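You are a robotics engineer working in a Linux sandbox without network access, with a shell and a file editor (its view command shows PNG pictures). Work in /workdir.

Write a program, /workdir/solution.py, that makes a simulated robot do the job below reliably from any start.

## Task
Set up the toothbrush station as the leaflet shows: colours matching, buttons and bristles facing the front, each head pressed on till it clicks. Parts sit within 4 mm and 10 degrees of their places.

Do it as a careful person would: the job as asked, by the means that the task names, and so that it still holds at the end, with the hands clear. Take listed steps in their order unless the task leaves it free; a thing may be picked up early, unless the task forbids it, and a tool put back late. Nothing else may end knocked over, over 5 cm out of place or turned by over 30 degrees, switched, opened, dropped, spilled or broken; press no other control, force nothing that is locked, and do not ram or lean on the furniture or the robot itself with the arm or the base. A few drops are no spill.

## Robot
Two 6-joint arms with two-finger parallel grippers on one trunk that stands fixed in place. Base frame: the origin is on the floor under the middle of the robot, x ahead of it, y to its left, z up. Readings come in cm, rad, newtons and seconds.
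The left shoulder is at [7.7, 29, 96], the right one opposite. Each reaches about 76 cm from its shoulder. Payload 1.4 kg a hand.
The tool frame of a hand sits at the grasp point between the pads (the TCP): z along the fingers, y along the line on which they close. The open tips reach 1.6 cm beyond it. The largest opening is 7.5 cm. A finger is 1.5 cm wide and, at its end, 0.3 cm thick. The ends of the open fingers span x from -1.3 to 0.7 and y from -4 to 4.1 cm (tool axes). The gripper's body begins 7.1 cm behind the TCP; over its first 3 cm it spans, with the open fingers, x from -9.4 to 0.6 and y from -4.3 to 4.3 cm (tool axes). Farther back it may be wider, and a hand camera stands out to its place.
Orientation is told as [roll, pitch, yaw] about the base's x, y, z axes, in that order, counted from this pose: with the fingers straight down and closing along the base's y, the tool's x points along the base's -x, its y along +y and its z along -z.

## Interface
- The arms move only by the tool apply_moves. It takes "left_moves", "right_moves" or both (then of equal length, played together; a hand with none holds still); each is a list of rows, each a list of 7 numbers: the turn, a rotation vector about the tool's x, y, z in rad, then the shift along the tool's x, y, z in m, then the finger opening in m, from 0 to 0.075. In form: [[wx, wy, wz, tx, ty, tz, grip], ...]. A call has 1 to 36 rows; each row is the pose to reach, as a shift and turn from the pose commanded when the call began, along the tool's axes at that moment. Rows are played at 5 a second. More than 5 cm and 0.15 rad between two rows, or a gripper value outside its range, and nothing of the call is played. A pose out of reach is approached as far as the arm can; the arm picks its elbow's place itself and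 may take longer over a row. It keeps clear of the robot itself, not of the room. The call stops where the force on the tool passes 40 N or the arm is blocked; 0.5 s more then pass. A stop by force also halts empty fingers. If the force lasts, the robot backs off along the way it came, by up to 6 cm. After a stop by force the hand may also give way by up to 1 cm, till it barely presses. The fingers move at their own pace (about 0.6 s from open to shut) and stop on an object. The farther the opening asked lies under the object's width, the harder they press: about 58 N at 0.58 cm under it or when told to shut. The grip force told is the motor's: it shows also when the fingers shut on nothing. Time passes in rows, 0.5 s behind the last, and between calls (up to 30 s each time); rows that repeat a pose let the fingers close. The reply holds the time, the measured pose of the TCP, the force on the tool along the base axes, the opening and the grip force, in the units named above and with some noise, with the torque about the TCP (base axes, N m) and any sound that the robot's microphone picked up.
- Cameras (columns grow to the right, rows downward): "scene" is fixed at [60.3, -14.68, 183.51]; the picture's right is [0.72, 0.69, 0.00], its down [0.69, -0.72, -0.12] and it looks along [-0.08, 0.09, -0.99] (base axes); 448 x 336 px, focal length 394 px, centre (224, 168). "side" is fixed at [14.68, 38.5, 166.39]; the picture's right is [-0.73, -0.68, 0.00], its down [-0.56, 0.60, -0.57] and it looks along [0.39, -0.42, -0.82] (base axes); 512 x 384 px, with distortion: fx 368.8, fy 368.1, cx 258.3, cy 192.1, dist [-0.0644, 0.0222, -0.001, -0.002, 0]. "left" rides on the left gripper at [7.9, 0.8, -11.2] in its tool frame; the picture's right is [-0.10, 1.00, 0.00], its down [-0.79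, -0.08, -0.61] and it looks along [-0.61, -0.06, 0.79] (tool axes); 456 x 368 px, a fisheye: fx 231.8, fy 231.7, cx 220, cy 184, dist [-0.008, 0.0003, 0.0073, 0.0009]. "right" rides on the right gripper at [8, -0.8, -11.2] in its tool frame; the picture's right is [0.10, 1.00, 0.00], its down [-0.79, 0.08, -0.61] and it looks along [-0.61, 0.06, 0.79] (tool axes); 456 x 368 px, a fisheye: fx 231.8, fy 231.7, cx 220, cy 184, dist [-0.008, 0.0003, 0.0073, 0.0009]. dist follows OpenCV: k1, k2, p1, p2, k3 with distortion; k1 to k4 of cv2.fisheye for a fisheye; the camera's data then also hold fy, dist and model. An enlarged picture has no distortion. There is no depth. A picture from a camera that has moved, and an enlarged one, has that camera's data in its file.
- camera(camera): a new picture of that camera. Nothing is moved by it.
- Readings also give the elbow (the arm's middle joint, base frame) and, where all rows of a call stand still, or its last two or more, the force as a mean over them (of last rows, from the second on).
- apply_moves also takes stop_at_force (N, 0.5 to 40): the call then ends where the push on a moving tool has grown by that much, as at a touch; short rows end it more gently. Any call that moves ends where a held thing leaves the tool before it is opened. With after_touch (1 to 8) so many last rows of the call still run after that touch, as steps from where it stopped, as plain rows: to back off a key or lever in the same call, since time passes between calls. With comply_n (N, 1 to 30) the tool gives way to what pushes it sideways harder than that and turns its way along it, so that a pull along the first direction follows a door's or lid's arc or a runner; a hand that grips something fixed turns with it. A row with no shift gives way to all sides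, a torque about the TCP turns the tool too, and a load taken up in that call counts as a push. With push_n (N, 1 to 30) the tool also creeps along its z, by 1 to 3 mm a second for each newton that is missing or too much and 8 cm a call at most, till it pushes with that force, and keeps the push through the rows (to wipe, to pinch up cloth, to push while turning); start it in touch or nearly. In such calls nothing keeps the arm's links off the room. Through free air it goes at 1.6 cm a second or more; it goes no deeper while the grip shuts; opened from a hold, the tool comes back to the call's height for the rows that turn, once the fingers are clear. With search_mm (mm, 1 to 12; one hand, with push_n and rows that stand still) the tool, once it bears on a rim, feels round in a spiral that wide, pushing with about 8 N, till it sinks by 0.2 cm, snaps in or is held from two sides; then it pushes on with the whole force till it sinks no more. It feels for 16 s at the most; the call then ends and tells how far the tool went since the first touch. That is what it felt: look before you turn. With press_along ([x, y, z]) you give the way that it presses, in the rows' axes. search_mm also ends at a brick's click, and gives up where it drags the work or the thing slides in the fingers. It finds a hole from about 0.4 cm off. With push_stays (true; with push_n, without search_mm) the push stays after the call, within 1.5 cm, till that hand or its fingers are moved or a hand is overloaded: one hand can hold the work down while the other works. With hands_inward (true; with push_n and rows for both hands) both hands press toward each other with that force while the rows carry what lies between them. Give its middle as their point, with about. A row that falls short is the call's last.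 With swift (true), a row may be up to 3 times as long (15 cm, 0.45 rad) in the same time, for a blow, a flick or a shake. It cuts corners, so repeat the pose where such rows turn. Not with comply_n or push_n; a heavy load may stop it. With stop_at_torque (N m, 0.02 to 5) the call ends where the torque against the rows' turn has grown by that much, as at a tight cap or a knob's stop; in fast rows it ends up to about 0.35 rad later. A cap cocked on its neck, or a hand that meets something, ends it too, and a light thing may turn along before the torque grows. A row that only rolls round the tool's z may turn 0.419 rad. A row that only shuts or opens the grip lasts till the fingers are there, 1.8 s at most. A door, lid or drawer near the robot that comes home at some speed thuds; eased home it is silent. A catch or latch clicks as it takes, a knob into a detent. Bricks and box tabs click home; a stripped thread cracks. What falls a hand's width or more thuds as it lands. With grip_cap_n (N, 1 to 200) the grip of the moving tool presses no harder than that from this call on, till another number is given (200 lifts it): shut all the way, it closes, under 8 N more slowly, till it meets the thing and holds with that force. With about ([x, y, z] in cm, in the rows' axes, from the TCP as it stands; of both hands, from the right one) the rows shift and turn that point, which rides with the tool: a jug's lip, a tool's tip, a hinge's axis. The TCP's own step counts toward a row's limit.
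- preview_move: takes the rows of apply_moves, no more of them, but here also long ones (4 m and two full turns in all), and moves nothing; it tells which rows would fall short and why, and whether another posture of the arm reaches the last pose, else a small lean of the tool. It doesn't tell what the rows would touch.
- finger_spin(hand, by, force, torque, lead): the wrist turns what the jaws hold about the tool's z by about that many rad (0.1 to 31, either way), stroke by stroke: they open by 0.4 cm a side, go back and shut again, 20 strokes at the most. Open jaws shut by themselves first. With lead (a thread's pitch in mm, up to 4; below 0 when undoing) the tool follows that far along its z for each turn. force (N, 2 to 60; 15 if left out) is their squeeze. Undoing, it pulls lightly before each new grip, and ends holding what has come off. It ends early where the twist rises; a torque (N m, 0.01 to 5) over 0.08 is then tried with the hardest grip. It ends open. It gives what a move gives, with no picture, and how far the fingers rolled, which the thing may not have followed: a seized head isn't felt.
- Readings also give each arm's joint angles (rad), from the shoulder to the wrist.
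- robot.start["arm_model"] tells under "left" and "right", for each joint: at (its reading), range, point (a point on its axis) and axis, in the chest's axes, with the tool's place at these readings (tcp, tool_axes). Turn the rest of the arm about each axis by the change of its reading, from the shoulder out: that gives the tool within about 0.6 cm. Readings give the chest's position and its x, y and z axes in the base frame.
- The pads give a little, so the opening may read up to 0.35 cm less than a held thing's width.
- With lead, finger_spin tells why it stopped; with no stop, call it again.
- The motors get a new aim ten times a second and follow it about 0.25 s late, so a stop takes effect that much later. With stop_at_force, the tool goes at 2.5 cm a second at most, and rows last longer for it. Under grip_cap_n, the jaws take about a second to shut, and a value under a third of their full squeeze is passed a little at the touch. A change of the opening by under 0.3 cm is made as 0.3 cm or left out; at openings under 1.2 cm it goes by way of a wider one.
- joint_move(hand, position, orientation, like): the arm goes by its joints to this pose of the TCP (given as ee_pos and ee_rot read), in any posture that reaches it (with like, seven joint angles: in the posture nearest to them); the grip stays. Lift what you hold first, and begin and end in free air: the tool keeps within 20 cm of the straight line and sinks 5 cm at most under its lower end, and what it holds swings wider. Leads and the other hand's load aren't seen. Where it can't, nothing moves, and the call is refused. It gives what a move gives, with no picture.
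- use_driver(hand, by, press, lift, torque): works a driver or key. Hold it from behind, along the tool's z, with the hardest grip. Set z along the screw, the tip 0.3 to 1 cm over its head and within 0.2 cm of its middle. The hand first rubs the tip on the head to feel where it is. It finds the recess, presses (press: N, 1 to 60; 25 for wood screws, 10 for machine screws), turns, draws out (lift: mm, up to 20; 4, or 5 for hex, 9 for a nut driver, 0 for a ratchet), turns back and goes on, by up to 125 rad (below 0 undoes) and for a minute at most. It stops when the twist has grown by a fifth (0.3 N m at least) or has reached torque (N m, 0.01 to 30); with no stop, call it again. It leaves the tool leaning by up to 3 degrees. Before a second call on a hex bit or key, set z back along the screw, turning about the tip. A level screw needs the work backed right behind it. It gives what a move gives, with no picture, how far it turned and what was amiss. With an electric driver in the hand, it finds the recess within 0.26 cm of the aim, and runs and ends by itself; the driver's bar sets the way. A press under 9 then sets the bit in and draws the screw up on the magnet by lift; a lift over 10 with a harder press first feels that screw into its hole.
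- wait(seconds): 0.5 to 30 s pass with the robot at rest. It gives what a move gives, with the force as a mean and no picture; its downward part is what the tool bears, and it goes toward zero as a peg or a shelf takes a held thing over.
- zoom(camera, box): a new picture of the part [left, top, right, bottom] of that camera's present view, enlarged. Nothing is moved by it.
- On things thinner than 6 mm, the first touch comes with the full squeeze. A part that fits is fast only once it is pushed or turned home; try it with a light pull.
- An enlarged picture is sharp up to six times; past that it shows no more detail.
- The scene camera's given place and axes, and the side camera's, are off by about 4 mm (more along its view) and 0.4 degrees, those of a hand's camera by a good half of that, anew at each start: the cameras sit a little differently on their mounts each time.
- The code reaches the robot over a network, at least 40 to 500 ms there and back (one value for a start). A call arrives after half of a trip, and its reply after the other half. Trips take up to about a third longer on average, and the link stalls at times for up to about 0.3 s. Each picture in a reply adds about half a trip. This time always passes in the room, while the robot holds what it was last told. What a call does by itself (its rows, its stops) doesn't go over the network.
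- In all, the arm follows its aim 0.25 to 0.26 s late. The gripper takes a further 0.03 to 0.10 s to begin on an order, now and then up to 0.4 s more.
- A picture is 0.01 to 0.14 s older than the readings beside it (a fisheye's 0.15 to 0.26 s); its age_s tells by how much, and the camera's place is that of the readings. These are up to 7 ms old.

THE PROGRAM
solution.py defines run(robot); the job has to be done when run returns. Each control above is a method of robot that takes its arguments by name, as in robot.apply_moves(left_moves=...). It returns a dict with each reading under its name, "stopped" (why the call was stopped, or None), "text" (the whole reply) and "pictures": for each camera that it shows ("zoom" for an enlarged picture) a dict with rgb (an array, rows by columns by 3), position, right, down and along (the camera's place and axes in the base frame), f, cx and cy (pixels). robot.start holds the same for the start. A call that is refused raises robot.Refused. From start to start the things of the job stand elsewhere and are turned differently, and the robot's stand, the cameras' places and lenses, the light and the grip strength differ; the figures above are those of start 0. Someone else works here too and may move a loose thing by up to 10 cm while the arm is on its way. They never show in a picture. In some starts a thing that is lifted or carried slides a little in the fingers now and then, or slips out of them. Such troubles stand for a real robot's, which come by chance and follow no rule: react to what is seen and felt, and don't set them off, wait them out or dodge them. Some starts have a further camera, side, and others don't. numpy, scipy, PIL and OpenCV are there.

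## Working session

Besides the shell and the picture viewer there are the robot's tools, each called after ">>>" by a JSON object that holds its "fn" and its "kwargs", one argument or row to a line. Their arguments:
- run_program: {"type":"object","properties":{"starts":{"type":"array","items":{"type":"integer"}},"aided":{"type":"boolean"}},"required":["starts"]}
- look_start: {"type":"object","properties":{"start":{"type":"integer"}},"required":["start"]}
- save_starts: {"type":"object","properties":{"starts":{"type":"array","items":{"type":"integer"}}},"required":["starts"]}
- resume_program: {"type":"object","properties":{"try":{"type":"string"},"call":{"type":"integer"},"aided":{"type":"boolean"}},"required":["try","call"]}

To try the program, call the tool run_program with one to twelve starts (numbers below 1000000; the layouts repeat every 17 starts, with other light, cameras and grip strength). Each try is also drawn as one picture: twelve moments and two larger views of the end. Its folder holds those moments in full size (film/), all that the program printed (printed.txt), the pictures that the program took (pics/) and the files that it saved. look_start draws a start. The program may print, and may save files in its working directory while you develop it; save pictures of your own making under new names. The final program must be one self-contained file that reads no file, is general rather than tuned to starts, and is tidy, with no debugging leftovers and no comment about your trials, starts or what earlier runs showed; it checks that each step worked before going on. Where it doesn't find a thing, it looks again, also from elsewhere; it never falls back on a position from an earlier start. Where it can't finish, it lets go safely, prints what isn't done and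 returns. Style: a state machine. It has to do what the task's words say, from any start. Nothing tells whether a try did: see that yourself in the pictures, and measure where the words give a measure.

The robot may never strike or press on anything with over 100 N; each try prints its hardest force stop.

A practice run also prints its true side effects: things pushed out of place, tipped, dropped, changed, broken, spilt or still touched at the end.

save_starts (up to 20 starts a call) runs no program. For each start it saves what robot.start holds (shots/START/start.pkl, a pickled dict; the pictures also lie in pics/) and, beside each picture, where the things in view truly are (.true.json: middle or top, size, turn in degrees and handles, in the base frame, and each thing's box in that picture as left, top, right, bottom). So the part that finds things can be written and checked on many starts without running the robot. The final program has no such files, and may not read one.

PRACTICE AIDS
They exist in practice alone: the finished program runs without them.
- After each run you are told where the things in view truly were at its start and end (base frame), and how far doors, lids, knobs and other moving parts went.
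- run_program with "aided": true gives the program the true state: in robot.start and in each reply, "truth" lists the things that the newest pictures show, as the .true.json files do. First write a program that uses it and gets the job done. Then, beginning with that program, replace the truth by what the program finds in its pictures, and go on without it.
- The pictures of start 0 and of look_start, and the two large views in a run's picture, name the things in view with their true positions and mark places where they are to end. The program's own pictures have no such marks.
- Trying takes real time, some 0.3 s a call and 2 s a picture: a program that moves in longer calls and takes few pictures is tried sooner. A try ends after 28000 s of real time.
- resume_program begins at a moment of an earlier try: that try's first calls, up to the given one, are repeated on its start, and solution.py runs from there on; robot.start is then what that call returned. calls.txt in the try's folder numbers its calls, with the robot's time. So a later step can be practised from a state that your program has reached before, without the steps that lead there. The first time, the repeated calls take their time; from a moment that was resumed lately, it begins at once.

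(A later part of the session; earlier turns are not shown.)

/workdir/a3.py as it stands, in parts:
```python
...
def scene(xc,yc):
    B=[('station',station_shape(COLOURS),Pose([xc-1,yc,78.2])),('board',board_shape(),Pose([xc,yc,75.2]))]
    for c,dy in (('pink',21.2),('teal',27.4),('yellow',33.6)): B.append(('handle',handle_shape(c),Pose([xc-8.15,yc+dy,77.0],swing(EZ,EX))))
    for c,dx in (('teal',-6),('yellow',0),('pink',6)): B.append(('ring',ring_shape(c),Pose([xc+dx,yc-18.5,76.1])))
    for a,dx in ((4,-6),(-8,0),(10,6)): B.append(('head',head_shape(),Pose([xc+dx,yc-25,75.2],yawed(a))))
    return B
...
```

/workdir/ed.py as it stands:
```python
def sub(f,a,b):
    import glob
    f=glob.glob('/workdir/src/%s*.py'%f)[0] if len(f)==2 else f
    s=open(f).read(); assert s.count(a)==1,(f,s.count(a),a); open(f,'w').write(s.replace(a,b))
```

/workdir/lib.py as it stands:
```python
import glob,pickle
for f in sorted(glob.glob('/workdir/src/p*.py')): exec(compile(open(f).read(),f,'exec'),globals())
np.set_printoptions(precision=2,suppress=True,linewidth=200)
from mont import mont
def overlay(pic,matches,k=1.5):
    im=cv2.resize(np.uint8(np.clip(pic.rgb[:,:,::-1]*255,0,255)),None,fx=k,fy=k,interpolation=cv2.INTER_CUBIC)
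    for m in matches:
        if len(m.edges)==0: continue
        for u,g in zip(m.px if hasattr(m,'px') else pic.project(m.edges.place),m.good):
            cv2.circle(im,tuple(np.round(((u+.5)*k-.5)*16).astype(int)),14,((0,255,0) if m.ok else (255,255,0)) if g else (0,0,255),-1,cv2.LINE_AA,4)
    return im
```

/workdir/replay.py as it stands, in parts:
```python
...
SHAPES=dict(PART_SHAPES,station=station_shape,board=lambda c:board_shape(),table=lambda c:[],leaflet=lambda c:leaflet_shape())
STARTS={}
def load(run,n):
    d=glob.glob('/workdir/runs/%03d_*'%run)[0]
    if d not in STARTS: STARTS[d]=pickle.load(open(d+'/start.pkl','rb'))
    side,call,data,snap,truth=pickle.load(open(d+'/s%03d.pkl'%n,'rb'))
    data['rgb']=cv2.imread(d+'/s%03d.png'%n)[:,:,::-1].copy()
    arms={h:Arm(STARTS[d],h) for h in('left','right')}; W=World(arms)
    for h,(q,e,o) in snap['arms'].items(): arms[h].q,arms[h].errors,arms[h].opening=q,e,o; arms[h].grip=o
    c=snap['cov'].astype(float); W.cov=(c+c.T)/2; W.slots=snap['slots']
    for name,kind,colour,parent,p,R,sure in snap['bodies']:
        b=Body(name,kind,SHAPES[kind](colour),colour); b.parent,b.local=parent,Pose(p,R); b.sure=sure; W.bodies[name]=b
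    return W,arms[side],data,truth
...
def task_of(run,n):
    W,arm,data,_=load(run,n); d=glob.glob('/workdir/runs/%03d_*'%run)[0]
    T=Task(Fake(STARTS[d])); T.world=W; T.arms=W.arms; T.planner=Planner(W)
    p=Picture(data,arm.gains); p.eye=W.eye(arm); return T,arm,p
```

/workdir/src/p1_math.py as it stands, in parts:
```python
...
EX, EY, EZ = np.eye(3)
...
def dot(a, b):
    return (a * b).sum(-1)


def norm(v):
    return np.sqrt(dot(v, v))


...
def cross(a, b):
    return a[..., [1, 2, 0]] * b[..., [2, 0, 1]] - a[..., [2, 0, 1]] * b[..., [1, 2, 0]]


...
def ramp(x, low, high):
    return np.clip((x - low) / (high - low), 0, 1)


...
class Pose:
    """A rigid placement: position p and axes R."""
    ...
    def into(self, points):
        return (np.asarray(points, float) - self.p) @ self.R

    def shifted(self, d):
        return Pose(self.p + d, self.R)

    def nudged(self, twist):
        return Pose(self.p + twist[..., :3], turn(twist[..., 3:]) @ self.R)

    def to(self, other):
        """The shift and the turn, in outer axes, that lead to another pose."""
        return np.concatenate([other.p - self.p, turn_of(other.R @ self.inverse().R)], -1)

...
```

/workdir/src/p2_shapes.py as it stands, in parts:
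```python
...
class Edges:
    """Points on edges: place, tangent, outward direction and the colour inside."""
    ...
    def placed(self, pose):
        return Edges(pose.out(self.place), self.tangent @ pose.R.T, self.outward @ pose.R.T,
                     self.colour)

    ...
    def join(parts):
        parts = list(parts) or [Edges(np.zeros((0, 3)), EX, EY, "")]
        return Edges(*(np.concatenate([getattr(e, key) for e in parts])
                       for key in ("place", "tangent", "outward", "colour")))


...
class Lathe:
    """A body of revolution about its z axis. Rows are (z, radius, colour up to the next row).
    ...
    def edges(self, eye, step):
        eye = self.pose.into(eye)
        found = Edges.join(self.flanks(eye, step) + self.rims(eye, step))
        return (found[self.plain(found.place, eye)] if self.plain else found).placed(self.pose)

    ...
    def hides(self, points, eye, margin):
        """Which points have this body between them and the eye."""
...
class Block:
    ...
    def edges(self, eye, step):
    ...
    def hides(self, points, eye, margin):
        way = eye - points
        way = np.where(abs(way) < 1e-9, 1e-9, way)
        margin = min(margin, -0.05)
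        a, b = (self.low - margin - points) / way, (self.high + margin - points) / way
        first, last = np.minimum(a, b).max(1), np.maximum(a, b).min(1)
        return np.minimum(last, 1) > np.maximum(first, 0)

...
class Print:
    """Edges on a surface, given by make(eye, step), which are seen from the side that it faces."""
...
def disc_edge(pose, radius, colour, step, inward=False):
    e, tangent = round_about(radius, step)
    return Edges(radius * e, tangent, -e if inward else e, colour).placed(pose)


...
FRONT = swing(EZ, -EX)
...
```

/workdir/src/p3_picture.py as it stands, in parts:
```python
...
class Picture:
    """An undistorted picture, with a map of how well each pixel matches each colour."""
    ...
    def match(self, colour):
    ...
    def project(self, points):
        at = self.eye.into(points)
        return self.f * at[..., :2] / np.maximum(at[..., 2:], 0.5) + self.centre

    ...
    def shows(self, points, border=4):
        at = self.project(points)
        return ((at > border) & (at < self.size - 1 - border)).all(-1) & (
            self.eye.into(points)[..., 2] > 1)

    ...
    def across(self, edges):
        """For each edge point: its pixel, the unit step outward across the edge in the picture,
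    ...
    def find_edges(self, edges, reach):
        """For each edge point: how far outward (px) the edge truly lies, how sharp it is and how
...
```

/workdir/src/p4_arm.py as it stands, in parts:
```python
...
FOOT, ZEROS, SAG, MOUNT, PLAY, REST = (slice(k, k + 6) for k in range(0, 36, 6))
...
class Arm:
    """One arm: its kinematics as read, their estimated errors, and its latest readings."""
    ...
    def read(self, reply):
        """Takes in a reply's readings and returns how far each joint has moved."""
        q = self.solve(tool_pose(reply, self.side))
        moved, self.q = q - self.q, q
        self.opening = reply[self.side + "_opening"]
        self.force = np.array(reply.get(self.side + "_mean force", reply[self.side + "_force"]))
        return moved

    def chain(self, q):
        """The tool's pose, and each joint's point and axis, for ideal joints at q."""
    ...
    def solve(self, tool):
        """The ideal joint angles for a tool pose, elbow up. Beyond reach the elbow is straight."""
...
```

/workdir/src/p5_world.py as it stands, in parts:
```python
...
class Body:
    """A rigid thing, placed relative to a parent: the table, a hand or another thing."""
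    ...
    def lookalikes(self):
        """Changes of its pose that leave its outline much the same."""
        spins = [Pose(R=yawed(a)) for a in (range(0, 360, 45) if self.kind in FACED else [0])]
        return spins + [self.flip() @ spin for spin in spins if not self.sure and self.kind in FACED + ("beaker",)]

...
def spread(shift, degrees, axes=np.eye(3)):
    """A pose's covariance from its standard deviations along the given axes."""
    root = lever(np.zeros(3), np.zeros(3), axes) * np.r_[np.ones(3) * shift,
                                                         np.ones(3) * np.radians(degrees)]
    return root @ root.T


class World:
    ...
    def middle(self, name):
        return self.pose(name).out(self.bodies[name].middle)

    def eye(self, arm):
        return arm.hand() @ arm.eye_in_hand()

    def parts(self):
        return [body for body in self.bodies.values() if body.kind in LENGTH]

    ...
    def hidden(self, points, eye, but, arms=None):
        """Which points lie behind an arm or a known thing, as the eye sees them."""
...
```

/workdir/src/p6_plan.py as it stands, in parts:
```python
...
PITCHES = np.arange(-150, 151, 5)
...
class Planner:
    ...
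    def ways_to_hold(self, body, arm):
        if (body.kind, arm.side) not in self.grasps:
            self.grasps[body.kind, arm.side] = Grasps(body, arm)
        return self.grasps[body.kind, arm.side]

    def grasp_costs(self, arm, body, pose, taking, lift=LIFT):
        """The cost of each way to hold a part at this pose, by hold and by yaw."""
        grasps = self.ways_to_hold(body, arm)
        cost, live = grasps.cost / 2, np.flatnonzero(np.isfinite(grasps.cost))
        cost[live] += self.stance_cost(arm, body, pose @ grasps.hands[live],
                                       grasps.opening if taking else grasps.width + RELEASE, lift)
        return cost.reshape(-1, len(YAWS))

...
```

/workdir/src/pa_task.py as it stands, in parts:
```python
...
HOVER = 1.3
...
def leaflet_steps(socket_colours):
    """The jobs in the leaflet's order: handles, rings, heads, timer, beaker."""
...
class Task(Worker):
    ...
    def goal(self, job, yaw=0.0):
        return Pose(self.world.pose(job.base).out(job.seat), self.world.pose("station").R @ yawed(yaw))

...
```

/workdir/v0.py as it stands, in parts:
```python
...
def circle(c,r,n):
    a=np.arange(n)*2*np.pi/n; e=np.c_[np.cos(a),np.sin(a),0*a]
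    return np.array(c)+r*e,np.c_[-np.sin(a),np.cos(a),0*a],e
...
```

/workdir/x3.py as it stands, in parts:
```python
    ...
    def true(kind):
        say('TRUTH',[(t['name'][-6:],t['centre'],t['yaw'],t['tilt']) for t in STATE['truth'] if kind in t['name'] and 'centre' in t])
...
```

View /workdir/tmp/m.png

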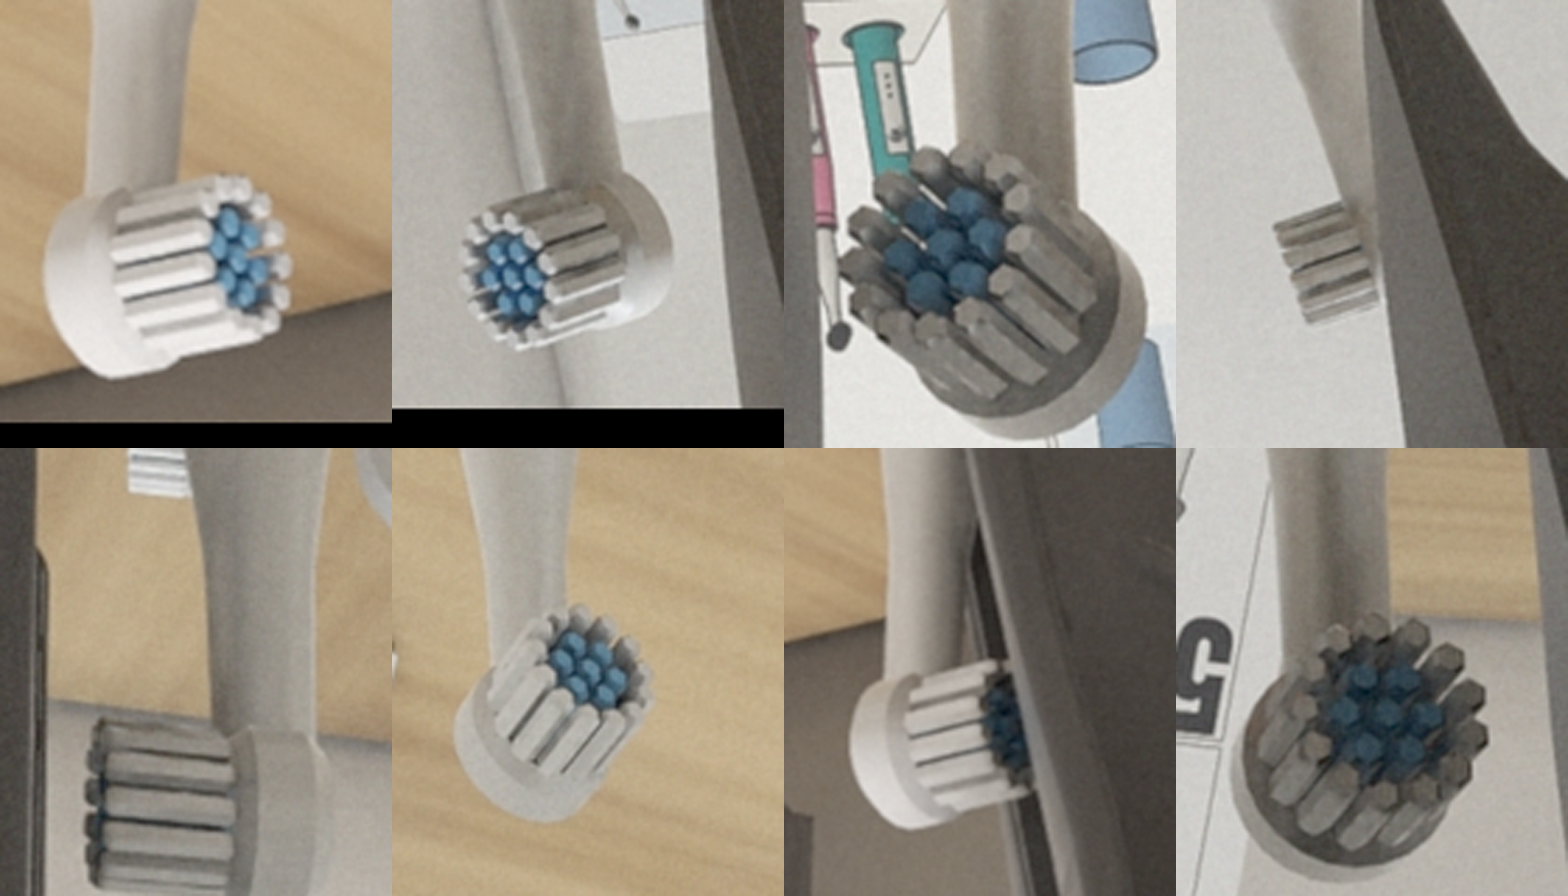

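View /workdir/tmp/m2.png

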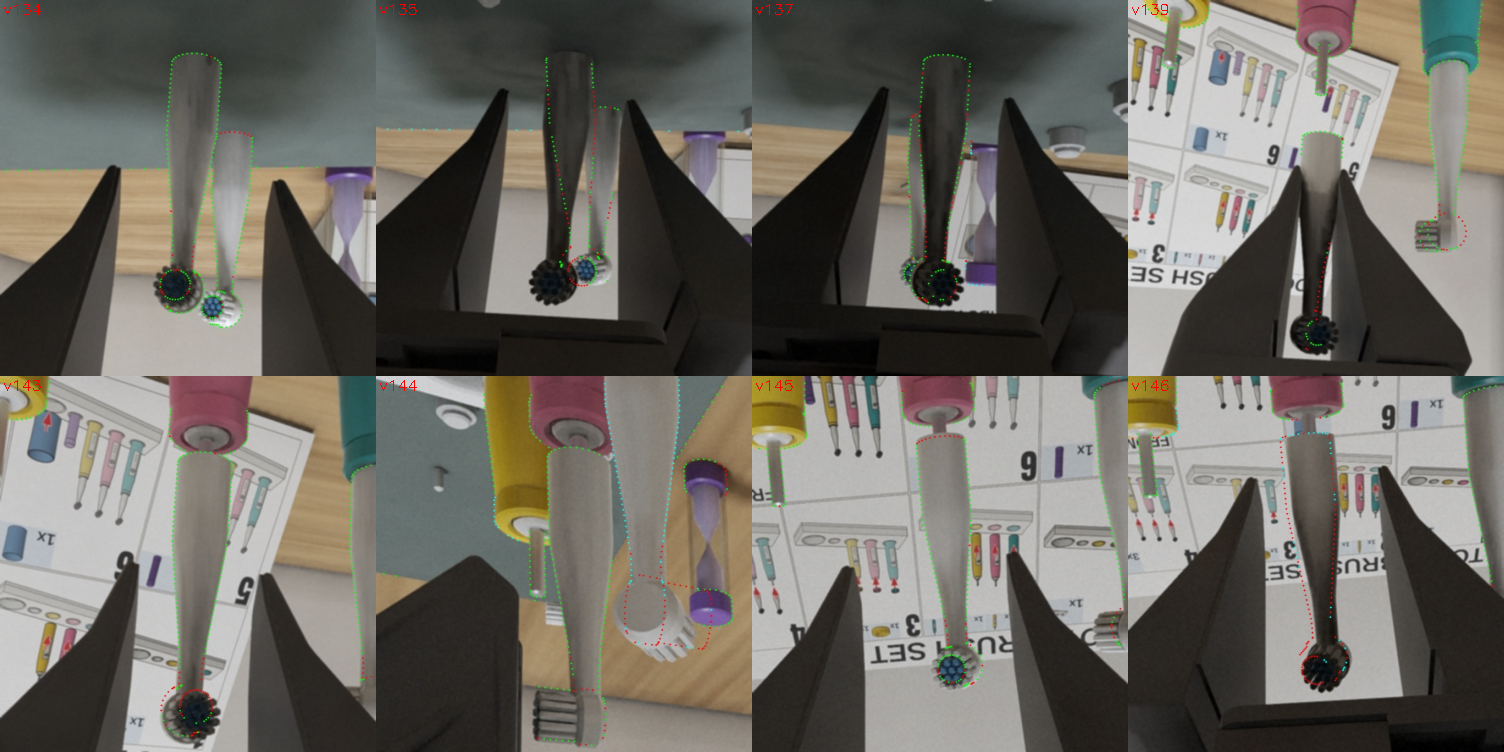

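```bash
cd /workdir; python3 - <<'EOF'
import json,glob
for f in glob.glob('shots/9/pics/*scene.true.json'):
    d=json.load(open(f)); 
    for t in (d if isinstance(d,list) else d.get('things',d)): print(str(t)[:200])
EOF
cat > g4.py <<'EOF'
from replay import *
from scipy.optimize import least_squares
from scipy.spatial import cKDTree
names='r0 z1 z2 r2 r3 zc back front rd rb tip rt xt'.split()
P0=np.array([.72,2.2,5.3,.36,.33,6.72,-.3,.25,.66,.6,1.12,.37,1.1])
def shape(P,c='pale'):
    r0,z1,z2,r2,r3,zc,back,front,rd,rb,tip,rt,xt=P
    def tuft(_,step): return disc_edge(Pose([-xt,0,zc],FRONT),rt,'tuft',step/2)
    return [Lathe([(0,0,c),(0,r0-.05,c),(.05,r0,c),(z1,r0,c),(z2,r2,c),(6.3,r3,None),(6.3,0,None)]),
            Lathe([(back,0,c),(back,rd-.15,c),(back+.15,rd,c),(front,rd,None),(front,rb,c),(tip,rb,None),(tip,0,None)],Pose([0,0,zc],FRONT)),Print(tuft,-EX)]
items=[(102,'teal'),(116,'teal'),(144,'pink'),(98,'teal'),(101,'teal'),(118,'teal'),(145,'pink'),(114,'teal'),(111,'teal'),(96,'teal'),(29,'teal'),(30,'pink'),(31,'pink'),(32,'yellow'),(33,'yellow'),(134,'pink')]
D=[]
for n,c in items:
    W,arm,data,_=load(18,n); p=Picture(data,arm.gains); p.eye=W.eye(arm); name='head for the %s handle'%c
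    b=Body(name,'head',shape(P0),'pale'); pose=W.pose(name)
    ms=[W.match(p,b,pose@ch,spread(.5 if n in(116,118) or n<40 else .2,5)) for ch in ([Pose()] if n>90 else b.lookalikes()[:8])]
    if n==116: ms=[W.match(p,b,pose.shifted([0,-2.4,.4]),spread(.3,5))]
    if n==118: ms=[W.match(p,b,pose.shifted([1.8,-1.4,.3]),spread(.3,5))]
    m=max(ms,key=lambda m:m.merit); print(n,'%.2f'%m.quality,len(m.edges))
    if m.quality>.6: D.append([W,p,name,m.middle@Pose(-b.middle),m.middle@Pose(-b.middle),n])
def model(W,p,name,P,pose,step=.06):
    sh=shape(P); eye=pose.into(p.eye.p); parts=[]
    for part in sh:
        e=part.edges(eye,step)
        for o in sh if part.solid else ():
            if o.solid and len(e): e=e[~o.hides(e.place,eye,-.04)]
        parts.append(e)
    return Edges.join(parts).placed(pose)
P=P0.copy()
for it in range(6):
    H=np.zeros((13,13)); g=np.zeros(13); back=[]
    for d in D:
        W,p,name,pose,first,n=d; E=model(W,p,name,P,pose,.12); E=E[p.shows(E.place)]; E=E[~W.hidden(E.place,p.eye.p,[name])]
        off,sharp,fits,bl,rate=p.find_edges(E,4 if it<3 else 3); at,nrm,_=p.across(E); u=at+off[:,None]*nrm; w=sharp*(fits>.3)/(1+(off/(3 if it<3 else 1.5))**2)
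        def res(v):
            M=model(W,p,name,v[:13],pose.nudged(v[13:])); a,nn,_=p.across(M)
            k=cKDTree(np.c_[a,8*nn]).query(np.c_[at,8*nrm])[1]; return dot(a[k]-u,nn[k])
        v=np.r_[P,np.zeros(6)]; r=res(v); J=np.stack([np.clip((res(v+h*e)-res(v-h*e))/(2*h),-1500,1500) for e,h in zip(np.eye(19),[.02]*16+[.005]*3)],1)
        s=p.f/norm(pose.p-p.eye.p)*.03+.5; A=(J.T*w)@J/s**2/3; bb=(J.T*w)@r/s**2/3
        K=np.diag(1/np.r_[[.25]*3,[.05,.05,.3]]**2); A[13:,13:]+=K; bb[13:]+=K@first.to(pose)
        inv=np.linalg.inv(A[13:,13:]); H+=A[:13,:13]-A[:13,13:]@inv@A[13:,:13]; g+=bb[:13]-A[:13,13:]@inv@bb[13:]; back.append((inv,A[13:,:13],bb[13:]))
    K=np.eye(13)/.15**2; H+=K; g+=K@(P-P0); dP=-np.linalg.solve(H,g); P=P+dP
    for d,(inv,B,bb) in zip(D,back): d[3]=d[3].nudged(-inv@(bb+B@dP))
    print(' '.join('%s %.3f'%x for x in zip(names,P)))
print(np.sqrt(np.diag(np.linalg.inv(H))))
ims=[]
for W,p,name,pose,first,n in D:
    E=model(W,p,name,P,pose,.15); E=E[~W.hidden(E.place,p.eye.p,[name])]; u=p.project(E.place); c=(u.min(0)+u.max(0))/2; k=480/(np.ptp(u,axis=0).max()+20)
    M=np.array([[k,0,120-k*c[0]],[0,k,250-k*c[1]]]); im=cv2.warpAffine(np.uint8(255*np.clip(p.rgb[:,:,::-1],0,1)**.7),M,(240,500),flags=cv2.INTER_CUBIC)
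    for x in u: cv2.circle(im,tuple(np.int32((M@np.r_[x,1])*16)),12,(0,0,255),-1,cv2.LINE_AA,4)
    ims.append(im)
ims+=[0*im]*(16-len(ims)); cv2.imwrite('tmp/m.png',np.vstack([np.hstack(ims[:8]),np.hstack(ims[8:16])]))
EOF
python3 - <<'EOF'
from ed import sub
sub('p3','''found = ramp(self.saturation, 0.36, 0.22) * np.interp(self.value, (0.1, 0.25, 0.7), (0, 0.3, 0.8))''','''found = 0.8 * ramp(self.saturation * ramp(self.value, 0.1, 0.25), 0.36, 0.18)''')
EOF
time python3 g4.py
```

```text
{'name': 'toothbrush handle', 'centre': [48.0, 26.4, 77.0], 'size': [2.6, 2.6, 16.3], 'yaw': -90.0, 'tilt': 90, 'foot_top_z': [75.6, 78.4], 'box': [94, 216, 126, 285]}
{'name': 'name ring', 'centre': [42.0, -19.5, 76.5], 'size': [2.1, 2.1, 0.8], 'yaw': -90.0, 'tilt': 0, 'foot_top_z': [76.1, 76.9], 'box': [297, 176, 307, 185]}
{'name': 'toothbrush handle', 'centre': [48.0, 20.2, 77.0], 'size': [2.6, 2.6, 16.3], 'yaw': -90.0, 'tilt': 90, 'foot_top_z': [75.6, 78.4], 'box': [119, 204, 128, 228]}
{'name': 'name ring', 'centre': [54.0, -19.5, 76.5], 'size': [2.1, 2.1, 0.8], 'yaw': -90.0, 'tilt': 0, 'foot_top_z': [76.1, 76.9], 'box': [272, 134, 281, 143]}
{'name': 'toothbrush handle', 'centre': [48.0, 32.6, 77.0], 'size': [2.6, 2.6, 16.3], 'yaw': -90.0, 'tilt': 90, 'foot_top_z': [75.6, 78.4], 'box': [68, 229, 102, 299]}
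{'name': 'name ring', 'centre': [48.0, -19.5, 76.5], 'size': [2.1, 2.1, 0.8], 'yaw': -90.0, 'tilt': 0, 'foot_top_z': [76.1, 76.9], 'box': [284, 154, 294, 164]}
{'name': 'sand timer', 'centre': [60.3, -21.7, 78.3], 'size': [2.2, 2.2, 8.6], 'yaw': -4.0, 'tilt': 0, 'foot_top_z': [74.0, 82.6], 'box': [266, 98, 279, 121]}
{'name': 'rinsing beaker', 'centre': [38.6, -32.1, 79.6], 'size': [5.6, 5.6, 8.8], 'yaw': 14.0, 'tilt': 0, 'foot_top_z': [75.2, 84.0], 'box': [344, 146, 378, 181]}
{'name': 'brush head', 'centre': [53.8, -26.0, 78.9], 'size': [1.4, 1.8, 7.3], 'yaw': -80.0, 'tilt': 0, 'foot_top_z': [75.2, 82.5], 'box': [296, 114, 308, 132]}
{'name': 'brush head', 'centre': [47.8, -26.0, 78.9], 'size': [1.4, 1.8, 7.3], 'yaw': -98.0, 'tilt': 0, 'foot_top_z': [75.2, 82.5], 'box': [309, 136, 321, 152]}
{'name': 'brush head', 'centre': [41.8, -26.0, 78.9], 'size': [1.4, 1.8, 7.3], 'yaw': -86.0, 'tilt': 0, 'foot_top_z': [75.2, 82.5], 'box': [322, 158, 336, 173]}
{'name': 'toothbrush station', 'centre': [47.0, -1.0, 76.7], 'size': [28.0, 8.8, 3.1], 'yaw': -90.0, 'tilt': 0, 'foot_top_z': [75.2, 78.3], 'box': [185, 153, 285, 228]}
{'name': 'toothbrush board', 'centre': [48.0, -1.0, 75.4], 'size': [78.0, 20.0, 2.8], 'yaw': -90.0, 'tilt': 0, 'foot_top_z': [74.0, 76.8], 'box': [46, 93, 383, 317]}Traceback (most recent call last):
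  File "/workdir/g4.py", line 14, in <module>
    W,arm,data,_=load(18,n); p=Picture(data,arm.gains); p.eye=W.eye(arm); name='head for the %s handle'%c
                 ~~~~^^^^^^
  File "/workdir/replay.py", line 7, in load
    side,call,data,snap,truth=pickle.load(open(d+'/s%03d.pkl'%n,'rb'))
                                          ~~~~^^^^^^^^^^^^^^^^^^^^^^^
FileNotFoundError: [Errno 2] No such file or directory: '/workdir/runs/018_start5/s102.pkl'

real	0m1.157s
user	0m1.116s
sys	0m0.100s
```

View /workdir/tmp/m.png

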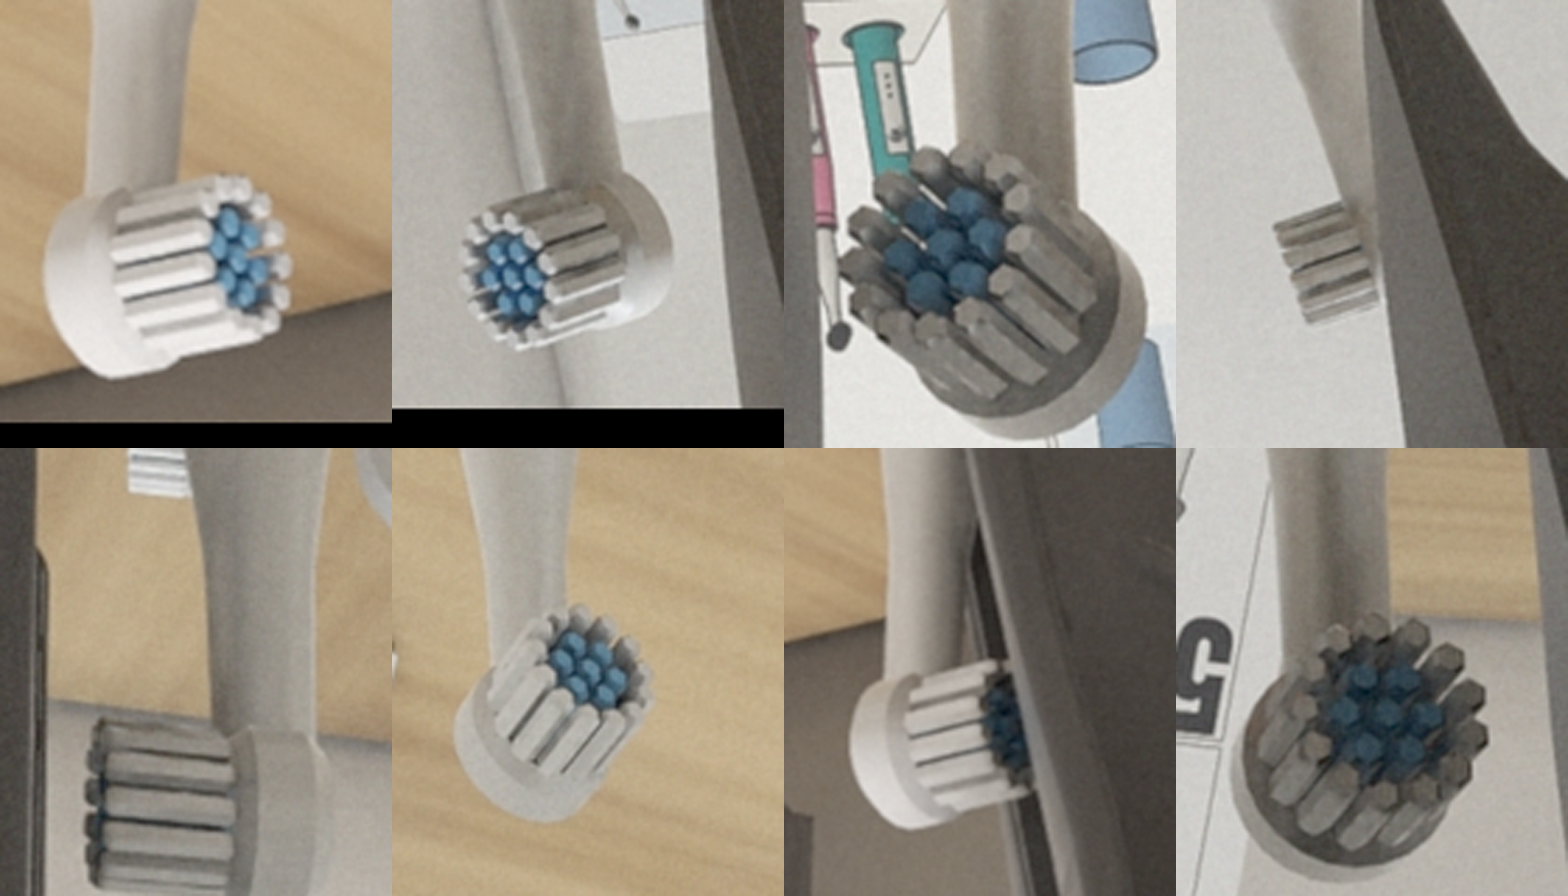

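```bash
cd /workdir; python3 - <<'EOF'
s=open('replay.py').read()
s=s.replace("glob.glob('/workdir/runs/%03d_*'%run)[0]","folder(run)").replace("STARTS={}","STARTS={}\ndef folder(run):\n    a=str(run).split(':'); return glob.glob('/workdir/runs/%03d_start%s'%(int(a[0]),a[1] if len(a)>1 else '*'))[0]")
open('replay.py','w').write(s)
s=open('g4.py').read().replace("load(18,n)","load('18:9',n)").replace(".33,6.72,",".33,6.65,"); open('g4.py','w').write(s)
EOF
time python3 g4.py
```

```text
102 0.85 171
116 0.78 130
144 0.85 106
98 0.93 107
101 0.87 162
118 0.92 63
145 0.85 152
114 0.81 191
111 0.79 191
96 0.96 104
29 0.00 0
30 1.00 62
31 0.88 96
32 0.94 89
33 0.86 73
134 0.77 162
r0 0.719 z1 2.163 z2 5.110 r2 0.344 r3 0.348 zc 6.660 back -0.313 front 0.232 rd 0.662 rb 0.603 tip 1.139 rt 0.382 xt 1.103
r0 0.719 z1 2.178 z2 5.022 r2 0.342 r3 0.345 zc 6.661 back -0.318 front 0.236 rd 0.662 rb 0.604 tip 1.145 rt 0.389 xt 1.106
r0 0.719 z1 2.187 z2 4.980 r2 0.345 r3 0.344 zc 6.667 back -0.316 front 0.247 rd 0.663 rb 0.604 tip 1.138 rt 0.394 xt 1.109
r0 0.719 z1 2.185 z2 4.991 r2 0.344 r3 0.344 zc 6.672 back -0.320 front 0.260 rd 0.662 rb 0.601 tip 1.133 rt 0.397 xt 1.101
r0 0.719 z1 2.184 z2 4.989 r2 0.344 r3 0.344 zc 6.674 back -0.323 front 0.268 rd 0.662 rb 0.601 tip 1.130 rt 0.400 xt 1.099
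r0 0.719 z1 2.183 z2 4.984 r2 0.345 r3 0.343 zc 6.674 back -0.324 front 0.273 rd 0.661 rb 0.601 tip 1.128 rt 0.402 xt 1.101
[0.   0.05 0.07 0.01 0.01 0.02 0.01 0.04 0.01 0.01 0.03 0.   0.03]
real	0m29.095s
user	0m34.254s
sys	0m0.478s
```

View /workdir/tmp/m.png

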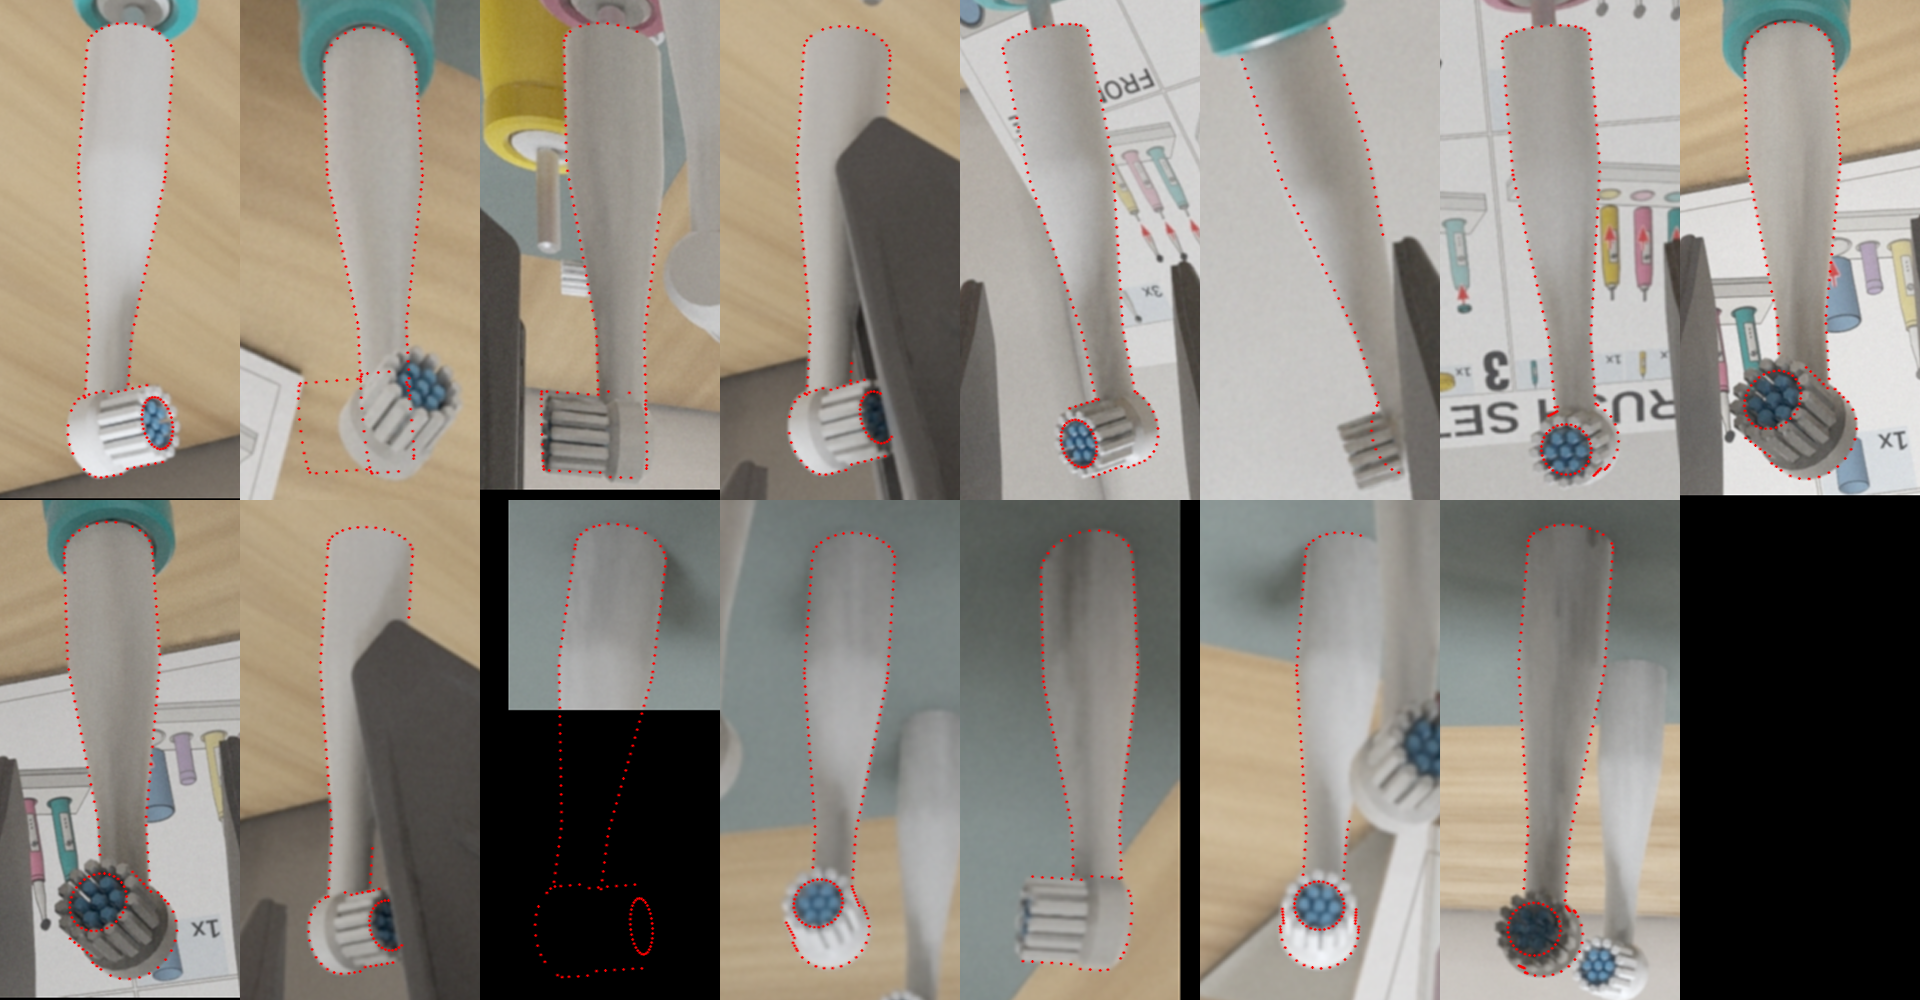

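```bash
cd /workdir; python3 - <<'EOF'
from ed import sub
sub('p2','''Pose([-1.12, 0, 6.53], FRONT), 0.39, "tuft"''','''Pose([-1.1, 0, 6.68], FRONT), 0.4, "tuft"''')
sub('p2','''    return [Lathe([(0, 0, c), (0, 0.72, c), (2.1, 0.72, c), (5.4, 0.28, c), (6.1, 0.28, None), (6.1, 0, None)]),
            Lathe([(-0.33, 0, c), (-0.33, 0.51, c), (-0.18, 0.66, c), (0.2, 0.66, None), (0.2, 0.6, c),
                   (1.12, 0.6, None), (1.12, 0, None)], Pose([0, 0, 6.53], FRONT)),''','''    return [Lathe([(0, 0, c), (0, 0.67, c), (0.05, 0.72, c), (2.2, 0.72, c), (5.0, 0.345, c),
                   (6.3, 0.345, None), (6.3, 0, None)]),
            Lathe([(-0.32, 0, c), (-0.32, 0.51, c), (-0.17, 0.66, c), (0.27, 0.66, None), (0.27, 0.6, c),
                   (1.13, 0.6, None), (1.13, 0, None)], Pose([0, 0, 6.68], FRONT)),''')
sub('p2','"head": 7.2,','"head": 7.34,')
EOF
grep -v "^  #\|^      off" runs/018_start5/log.txt | grep -v "^v0[0-3]" | awk '/== PLAN/,0' | cut -c1-130 | grep -v "^v" | tail -75
cat > k2.py <<'EOF'
from replay import *
F=pickle.load(open(folder('18:9')+'/forces.pkl','rb')); st=pickle.load(open(folder('18:9')+'/start.pkl','rb')); A={h:Arm(st,h) for h in('left','right')}
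for lo,hi in((371,395),(432,444),(461,472),(490,501),(520,530),(601,614),(686,703)):
    X=[];Y=[]
    for c,h,cmd,q,f,mf,t,stop in F:
        if lo<=c<=hi:
            tool,pts,ax=A[h].chain(q); J=np.vstack([cross(ax,tool.p-pts).T/100,ax.T]); X.append(J.T@np.r_[f,t]); Y.append(np.degrees(q-cmd)); fz=f[2]; Jz=J[2]
    X,Y=np.array(X),np.array(Y); print(lo,h,'tau',X[-1],'dq',Y[-1],'slope deg/Nm',np.array([np.polyfit(X[:,k],Y[:,k],1)[0] for k in range(6)]),'Jz',Jz,'F',fz)
EOF
python3 k2.py
```

```text
   plan tH left h5.9 p65 y10 None
== FETCH #71 tH cpu61 real123
   held [-0.98 -0.17  5.97] planned [-1.01 -0.18  5.88] [-0.   -0.25 -0.31]
== CARRY #83 tH cpu63 real134
== ALIGN #85 tH cpu64 real142
   misfit [0.12 2.91 0.41 0.22] [ 0.97 -0.76 29.15] doubt 0.32 False True
== INSERT #90 tH cpu67 real148
   misfit [0.01 3.49 0.2  0.01] [-0.12  0.06 34.9 ] doubt 0.75 False True
== ALIGN #100 tH cpu67 real157
   misfit [0.53 3.4  4.6  0.33] [-4.96  1.96 33.99] doubt 0.90 False True
== INSERT #102 tH cpu68 real160
   misfit [ 0.24 -0.05  0.4   0.49] [-0.    2.44 -0.51] doubt 1.33 False True
== RELEASE #116 tH cpu68 real170
   misfit [0.1  0.03 0.01 0.68] [0.95 0.05 0.27] doubt 0.51 False True
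== PLAN #121  cpu69 real175
   plan pH left h4.8 p65 y10 None
== FETCH #121 pH cpu71 real177
   held [-1.02 -0.17  4.94] planned [-1.01 -0.18  4.78] [ 0.06 -0.28 -0.94]
== CARRY #133 pH cpu75 real196
== ALIGN #135 pH cpu83 real212
   misfit [0.03 3.25 0.31 0.55] [-0.25 -0.1  32.52] doubt 0.85 False True
== INSERT #136 pH cpu83 real213
   misfit [0.09 3.39 0.18 0.08] [-0.75  0.48 33.89] doubt 0.99 False True
== ALIGN #151 pH cpu84 real225
   misfit [0.14 3.28 0.82 0.08] [-1.01  1.02 32.76] doubt 0.69 False True
== INSERT #152 pH cpu84 real226
   misfit [0.12 0.01 0.2  0.08] [ 1.22 -0.05  0.1 ] doubt 0.85 False True
== RELEASE #171 pH cpu84 real242
   misfit [0.07 0.02 0.21 0.46] [ 0.4  -0.58  0.18] doubt 0.84 False True
== PLAN #175  cpu85 real246
   plan yH left h4.8 p65 y10 None
== FETCH #175 yH cpu86 real247
   held [-0.98 -0.18  4.71] planned [-1.01 -0.18  4.78] [ 0.05 -0.11  0.09]
== CARRY #186 yH cpu90 real262
== ALIGN #188 yH cpu94 real274
   misfit [0.16 3.19 0.7  0.27] [-0.81  1.37 31.86] doubt 0.44 False True
== INSERT #190 yH cpu95 real276
   misfit [0.03 0.   0.33 0.13] [ 0.21 -0.15  0.03] doubt 0.71 False True
== RELEASE #203 yH cpu95 real286
   misfit [0.11 0.04 0.07 0.02] [ 0.81 -0.7   0.4 ] doubt 0.48 False True
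== PLAN #208  cpu96 real291
   plan ring-t left h1.6 p10 y-50 None
== FETCH #208 ring-t cpu98 real293
   held [-0.24  0.28  1.59] planned [-0.11  0.13  1.6 ] [ 0.41  0.4  -0.02]
== CARRY #220 ring-t cpu99 real306
== ALIGN #222 ring-t cpu99 real314
   misfit [0.31 3.64 0.8  0.  ] [-2.28  2.09 36.4 ] doubt 0.98 False True
== INSERT #227 ring-t cpu102 real322
   misfit [0.09 0.07 0.1  0.  ] [-0.07  0.91  0.69] doubt 1.01 False True
== RELEASE #247 ring-t cpu103 real337
   misfit [0.02 0.02 0.07 0.  ] [-0.01 -0.19  0.18] doubt 0.25 False True
== PLAN #252  cpu104 real343
   plan ring-y left h1.6 p20 y90 None
== FETCH #252 ring-y cpu106 real345
   held [-0.01 -0.36  1.38] planned [-0.   -0.34  1.64] [-0.02 -0.65  0.04]
== CARRY #264 ring-y cpu107 real356
== ALIGN #266 ring-y cpu107 real360
   misfit [0.15 3.79 0.68 0.  ] [ 1.47 -0.08 37.9 ] doubt 0.98 False True
== INSERT #271 ring-y cpu109 real365
   misfit [0.19 0.27 0.4  0.  ] [-1.13 -1.47  2.67] doubt 1.05 False True
== RELEASE #281 ring-y cpu109 real372
   misfit [ 0.03 -0.    0.05  0.  ] [ 0.11 -0.33 -0.02] doubt 0.23 False True
== PLAN #286  cpu110 real376
== PLAN #286  cpu111 real377
== PLAN #286  cpu111 real378
== PLAN #286  cpu112 real379
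== PLAN #286  cpu113 real379
== PLAN #286  cpu114 real380
== PLAN #286  cpu115 real381
== PLAN #286  cpu116 real382
== PLAN #286  cpu117 real383
== PLAN #286  cpu118 real384
== PLAN #286  cpu119 real385
== FINISH #286  cpu119 real386
real 390.4560651779175 cpu 119.486173474
371 left tau [ 0.38 -8.59 -7.65 -3.46 -0.66  0.09] dq [  0.13  -1.36  -1.22 -13.45  -3.62   1.  ] slope deg/Nm [-0.06  0.16  0.15  4.04  4.07  3.79] Jz [-0.   -0.43 -0.4  -0.18 -0.02 -0.01] F 19.7
432 left tau [  0.32 -11.23  -7.53  -1.15   0.86  -0.12] dq [ 0.14 -1.62 -0.98 -3.18  3.12 -0.79] slope deg/Nm [0.07 0.1  0.18 1.31 4.5  2.68] Jz [-0.   -0.45 -0.32 -0.07  0.04  0.  ] F 25.8
461 left tau [  0.17 -10.28  -7.15  -1.37   0.78  -0.08] dq [ 0.12 -1.36 -1.34 -4.75  2.67 -0.84] slope deg/Nm [0.16 0.13 0.18 3.24 3.95 3.91] Jz [-0.   -0.44 -0.34 -0.09  0.04  0.  ] F 23.9
490 left tau [ -0.21 -13.1   -8.25  -0.88   0.23  -0.09] dq [ 0.05 -1.93 -1.41 -4.24 -0.37 -0.44] slope deg/Nm [-0.06  0.21  0.05  3.94  0.4   0.04] Jz [-0.   -0.45 -0.33 -0.08  0.01 -0.  ] F 30.2
520 left tau [ -0.03 -11.69  -7.3   -0.64   0.16  -0.07] dq [ 0.05 -1.87 -1.28 -2.32 -0.   -0.21] slope deg/Nm [0.06 0.18 0.09 2.55 1.69 7.03] Jz [-0.   -0.45 -0.32 -0.07  0.01 -0.  ] F 27.3
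601 left tau [ 0.5  -8.59 -5.79 -0.73  2.38 -0.01] dq [ 0.13 -1.56 -0.17 -1.81  9.61 -1.13] slope deg/Nm [ 0.02  0.18 -0.05  0.97  4.18  1.38] Jz [-0.   -0.43 -0.27 -0.03  0.12  0.  ] F 20.2
686 left tau [  1.22 -13.5   -8.26  -1.82   0.69  -0.11] dq [ 0.07 -2.27 -0.8  -9.25  3.7  -0.76] slope deg/Nm [0.07 0.13 0.16 3.68 4.27 4.46] Jz [ 0.   -0.52 -0.37 -0.12  0.04  0.  ] F 26.9
```

```bash
cd /workdir; cat > k3.py <<'EOF'
from replay import *
for r in('18:9','18:5','17'):
    n=int(sorted(glob.glob(folder(r)+'/s[0-9]*.pkl'))[-1][-7:-4]); W,arm,_,_=load(r,n)
    for h,a in W.arms.items(): print(r,h,np.degrees(a.errors[SAG]),np.degrees(np.sqrt(np.diag(W.cov)[W.slots[h]][SAG])),'zeros',np.degrees(a.errors[ZEROS]),'foot',a.errors[:3],np.degrees(a.errors[3:6]))
n=int(sorted(glob.glob(folder('18:5')+'/s[0-9]*.pkl'))[-1][-7:-4]); T,arm,p=task_of('18:5',n); W=T.world; Pl=T.planner
job=leaflet_steps(W.bodies['station'].colour)[1][1]; b=W.bodies[job.name]; job.part=b
for x in W.bodies.values(): print(x.name,W.middle(x.name))
for a in W.arms.values():
    G=Pl.ways_to_hold(b,a); take=Pl.grasp_costs(a,b,W.pose(b.name),True); leave=Pl.grasp_costs(a,b,T.goal(job),False,job.clear+HOVER)
    for nm,c,pose in(('take',take,W.pose(b.name)),('leave',leave,T.goal(job))):
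        k=np.flatnonzero(np.isfinite(c.ravel())); H=pose@G.hands[k]
        print(a.side,nm,len(k),sorted(set((int(i//(len(PITCHES)*36)),int(PITCHES[i//36%len(PITCHES)])) for i in k)))
EOF
python3 k3.py
```

```text
18:9 left [0.   0.02 0.01 0.4  0.97 0.49] [0.01 0.01 0.03 0.05 0.14 0.77] zeros [-0.52  0.74 -0.33  2.95 -1.79  0.32] foot [-0.35 -0.1   0.01] [ 0.26 -1.04  0.52]
18:9 right [0.   0.06 0.07 0.29 0.94 0.24] [0.01 0.01 0.04 0.08 0.24 0.79] zeros [ 0.04  0.05  0.25  1.88 -2.36 -2.97] foot [ 0.23 -0.52  0.  ] [-0.05 -1.25  0.04]
18:5 left [ 0.    0.05 -0.04  0.42  1.    0.27] [0.01 0.01 0.03 0.07 0.26 0.77] zeros [-0.18  0.82  0.31  6.28 -0.11  0.81] foot [ 1.23  0.07 -0.19] [ 0.13 -1.42  0.18]
18:5 right [0.   0.05 0.03 0.43 0.99 0.31] [0.01 0.02 0.08 0.11 0.28 0.8 ] zeros [ 0.27 -0.71  0.19 -1.74  0.34  1.97] foot [-1.42 -0.17  0.21] [-0.07 -0.23  0.27]
17 left [0.   0.02 0.01 0.42 1.08 0.18] [0.01 0.01 0.04 0.08 0.28 0.79] zeros [-0.41  0.78 -0.2   2.78 -1.74  0.06] foot [-0.31  0.01  0.09] [ 0.29 -1.02  0.41]
17 right [ 0.    0.05 -0.    0.22  0.99  0.33] [0.01 0.02 0.1  0.12 0.25 0.8 ] zeros [-0.12 -0.18  0.81  1.87 -2.55 -3.11] foot [ 0.22 -0.4  -0.07] [-0.27 -1.1  -0.12]
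table [ 0.   0.  74.3]
board [41.87  9.24 75.47]
station [40.87  9.23 78.51]
leaflet [59.78 19.4  74.28]
beaker [ 35.96 -23.64  79.88]
teal handle [41.41 19.64 84.67]
pink handle [41.45 14.38 84.68]
yellow handle [41.55  9.19 84.69]
timer [ 28.56 -23.74  78.42]
ring for the teal handle [41.41 19.61 90.44]
ring for the pink handle [41.22 13.74 78.74]
ring for the yellow handle [41.56  9.2  90.5 ]
head for the teal handle [ 36.14 -15.78  79.3 ]
head for the pink handle [ 42.14 -15.74  79.34]
head for the yellow handle [ 48.11 -15.68  79.34]
left take 0 []
left leave 871 [(0, -75), (0, -70), (0, -65), (0, -60), (0, -55), (0, -50), (0, -45), (0, -40), (0, -35), (0, -30), (0, -25), (0, -20), (0, -15), (0, -10), (0, -5), (0, 0), (0, 5), (0, 10), (0, 15), (0, 20), (0, 25), (0, 30), (0, 35), (0, 40), (0, 45), (0, 50), (0, 55), (0, 60), (0, 65), (0, 70), (0, 75), (0, 80), (0, 85), (1, -75), (1, -70), (1, -65), (1, -60), (1, -55), (1, -50), (1, -45), (1, 45), (1, 50), (1, 55), (1, 60), (1, 65), (1, 70), (1, 75), (1, 80), (1, 85), (2, -65), (2, -60), (2, -55), (2, -50), (2, -45), (2, -40), (2, -35), (2, -30), (2, -25), (2, -20), (2, -15), (2, -10), (2, -5), (2, 0), (2, 5), (2, 10), (2, 15), (2, 20), (2, 25), (2, 30), (2, 35), (2, 40), (2, 45), (2, 50), (2, 55), (2, 60), (2, 65)]
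right take 0 []
right leave 248 [(0, -55), (0, -50), (0, -45), (0, -40), (0, 35), (0, 40), (0, 45), (0, 50), (0, 55), (0, 60), (0, 65), (0, 70), (0, 75), (0, 80), (0, 85), (0, 90), (0, 95), (1, -55), (1, -50), (1, -45), (1, 45), (1, 50), (1, 55), (1, 60), (1, 65), (1, 70), (1, 75), (1, 80), (1, 85), (1, 90), (1, 95), (2, -55), (2, -50), (2, -45), (2, -40), (2, 35), (2, 40), (2, 45), (2, 50), (2, 55), (2, 60), (2, 65)]
```

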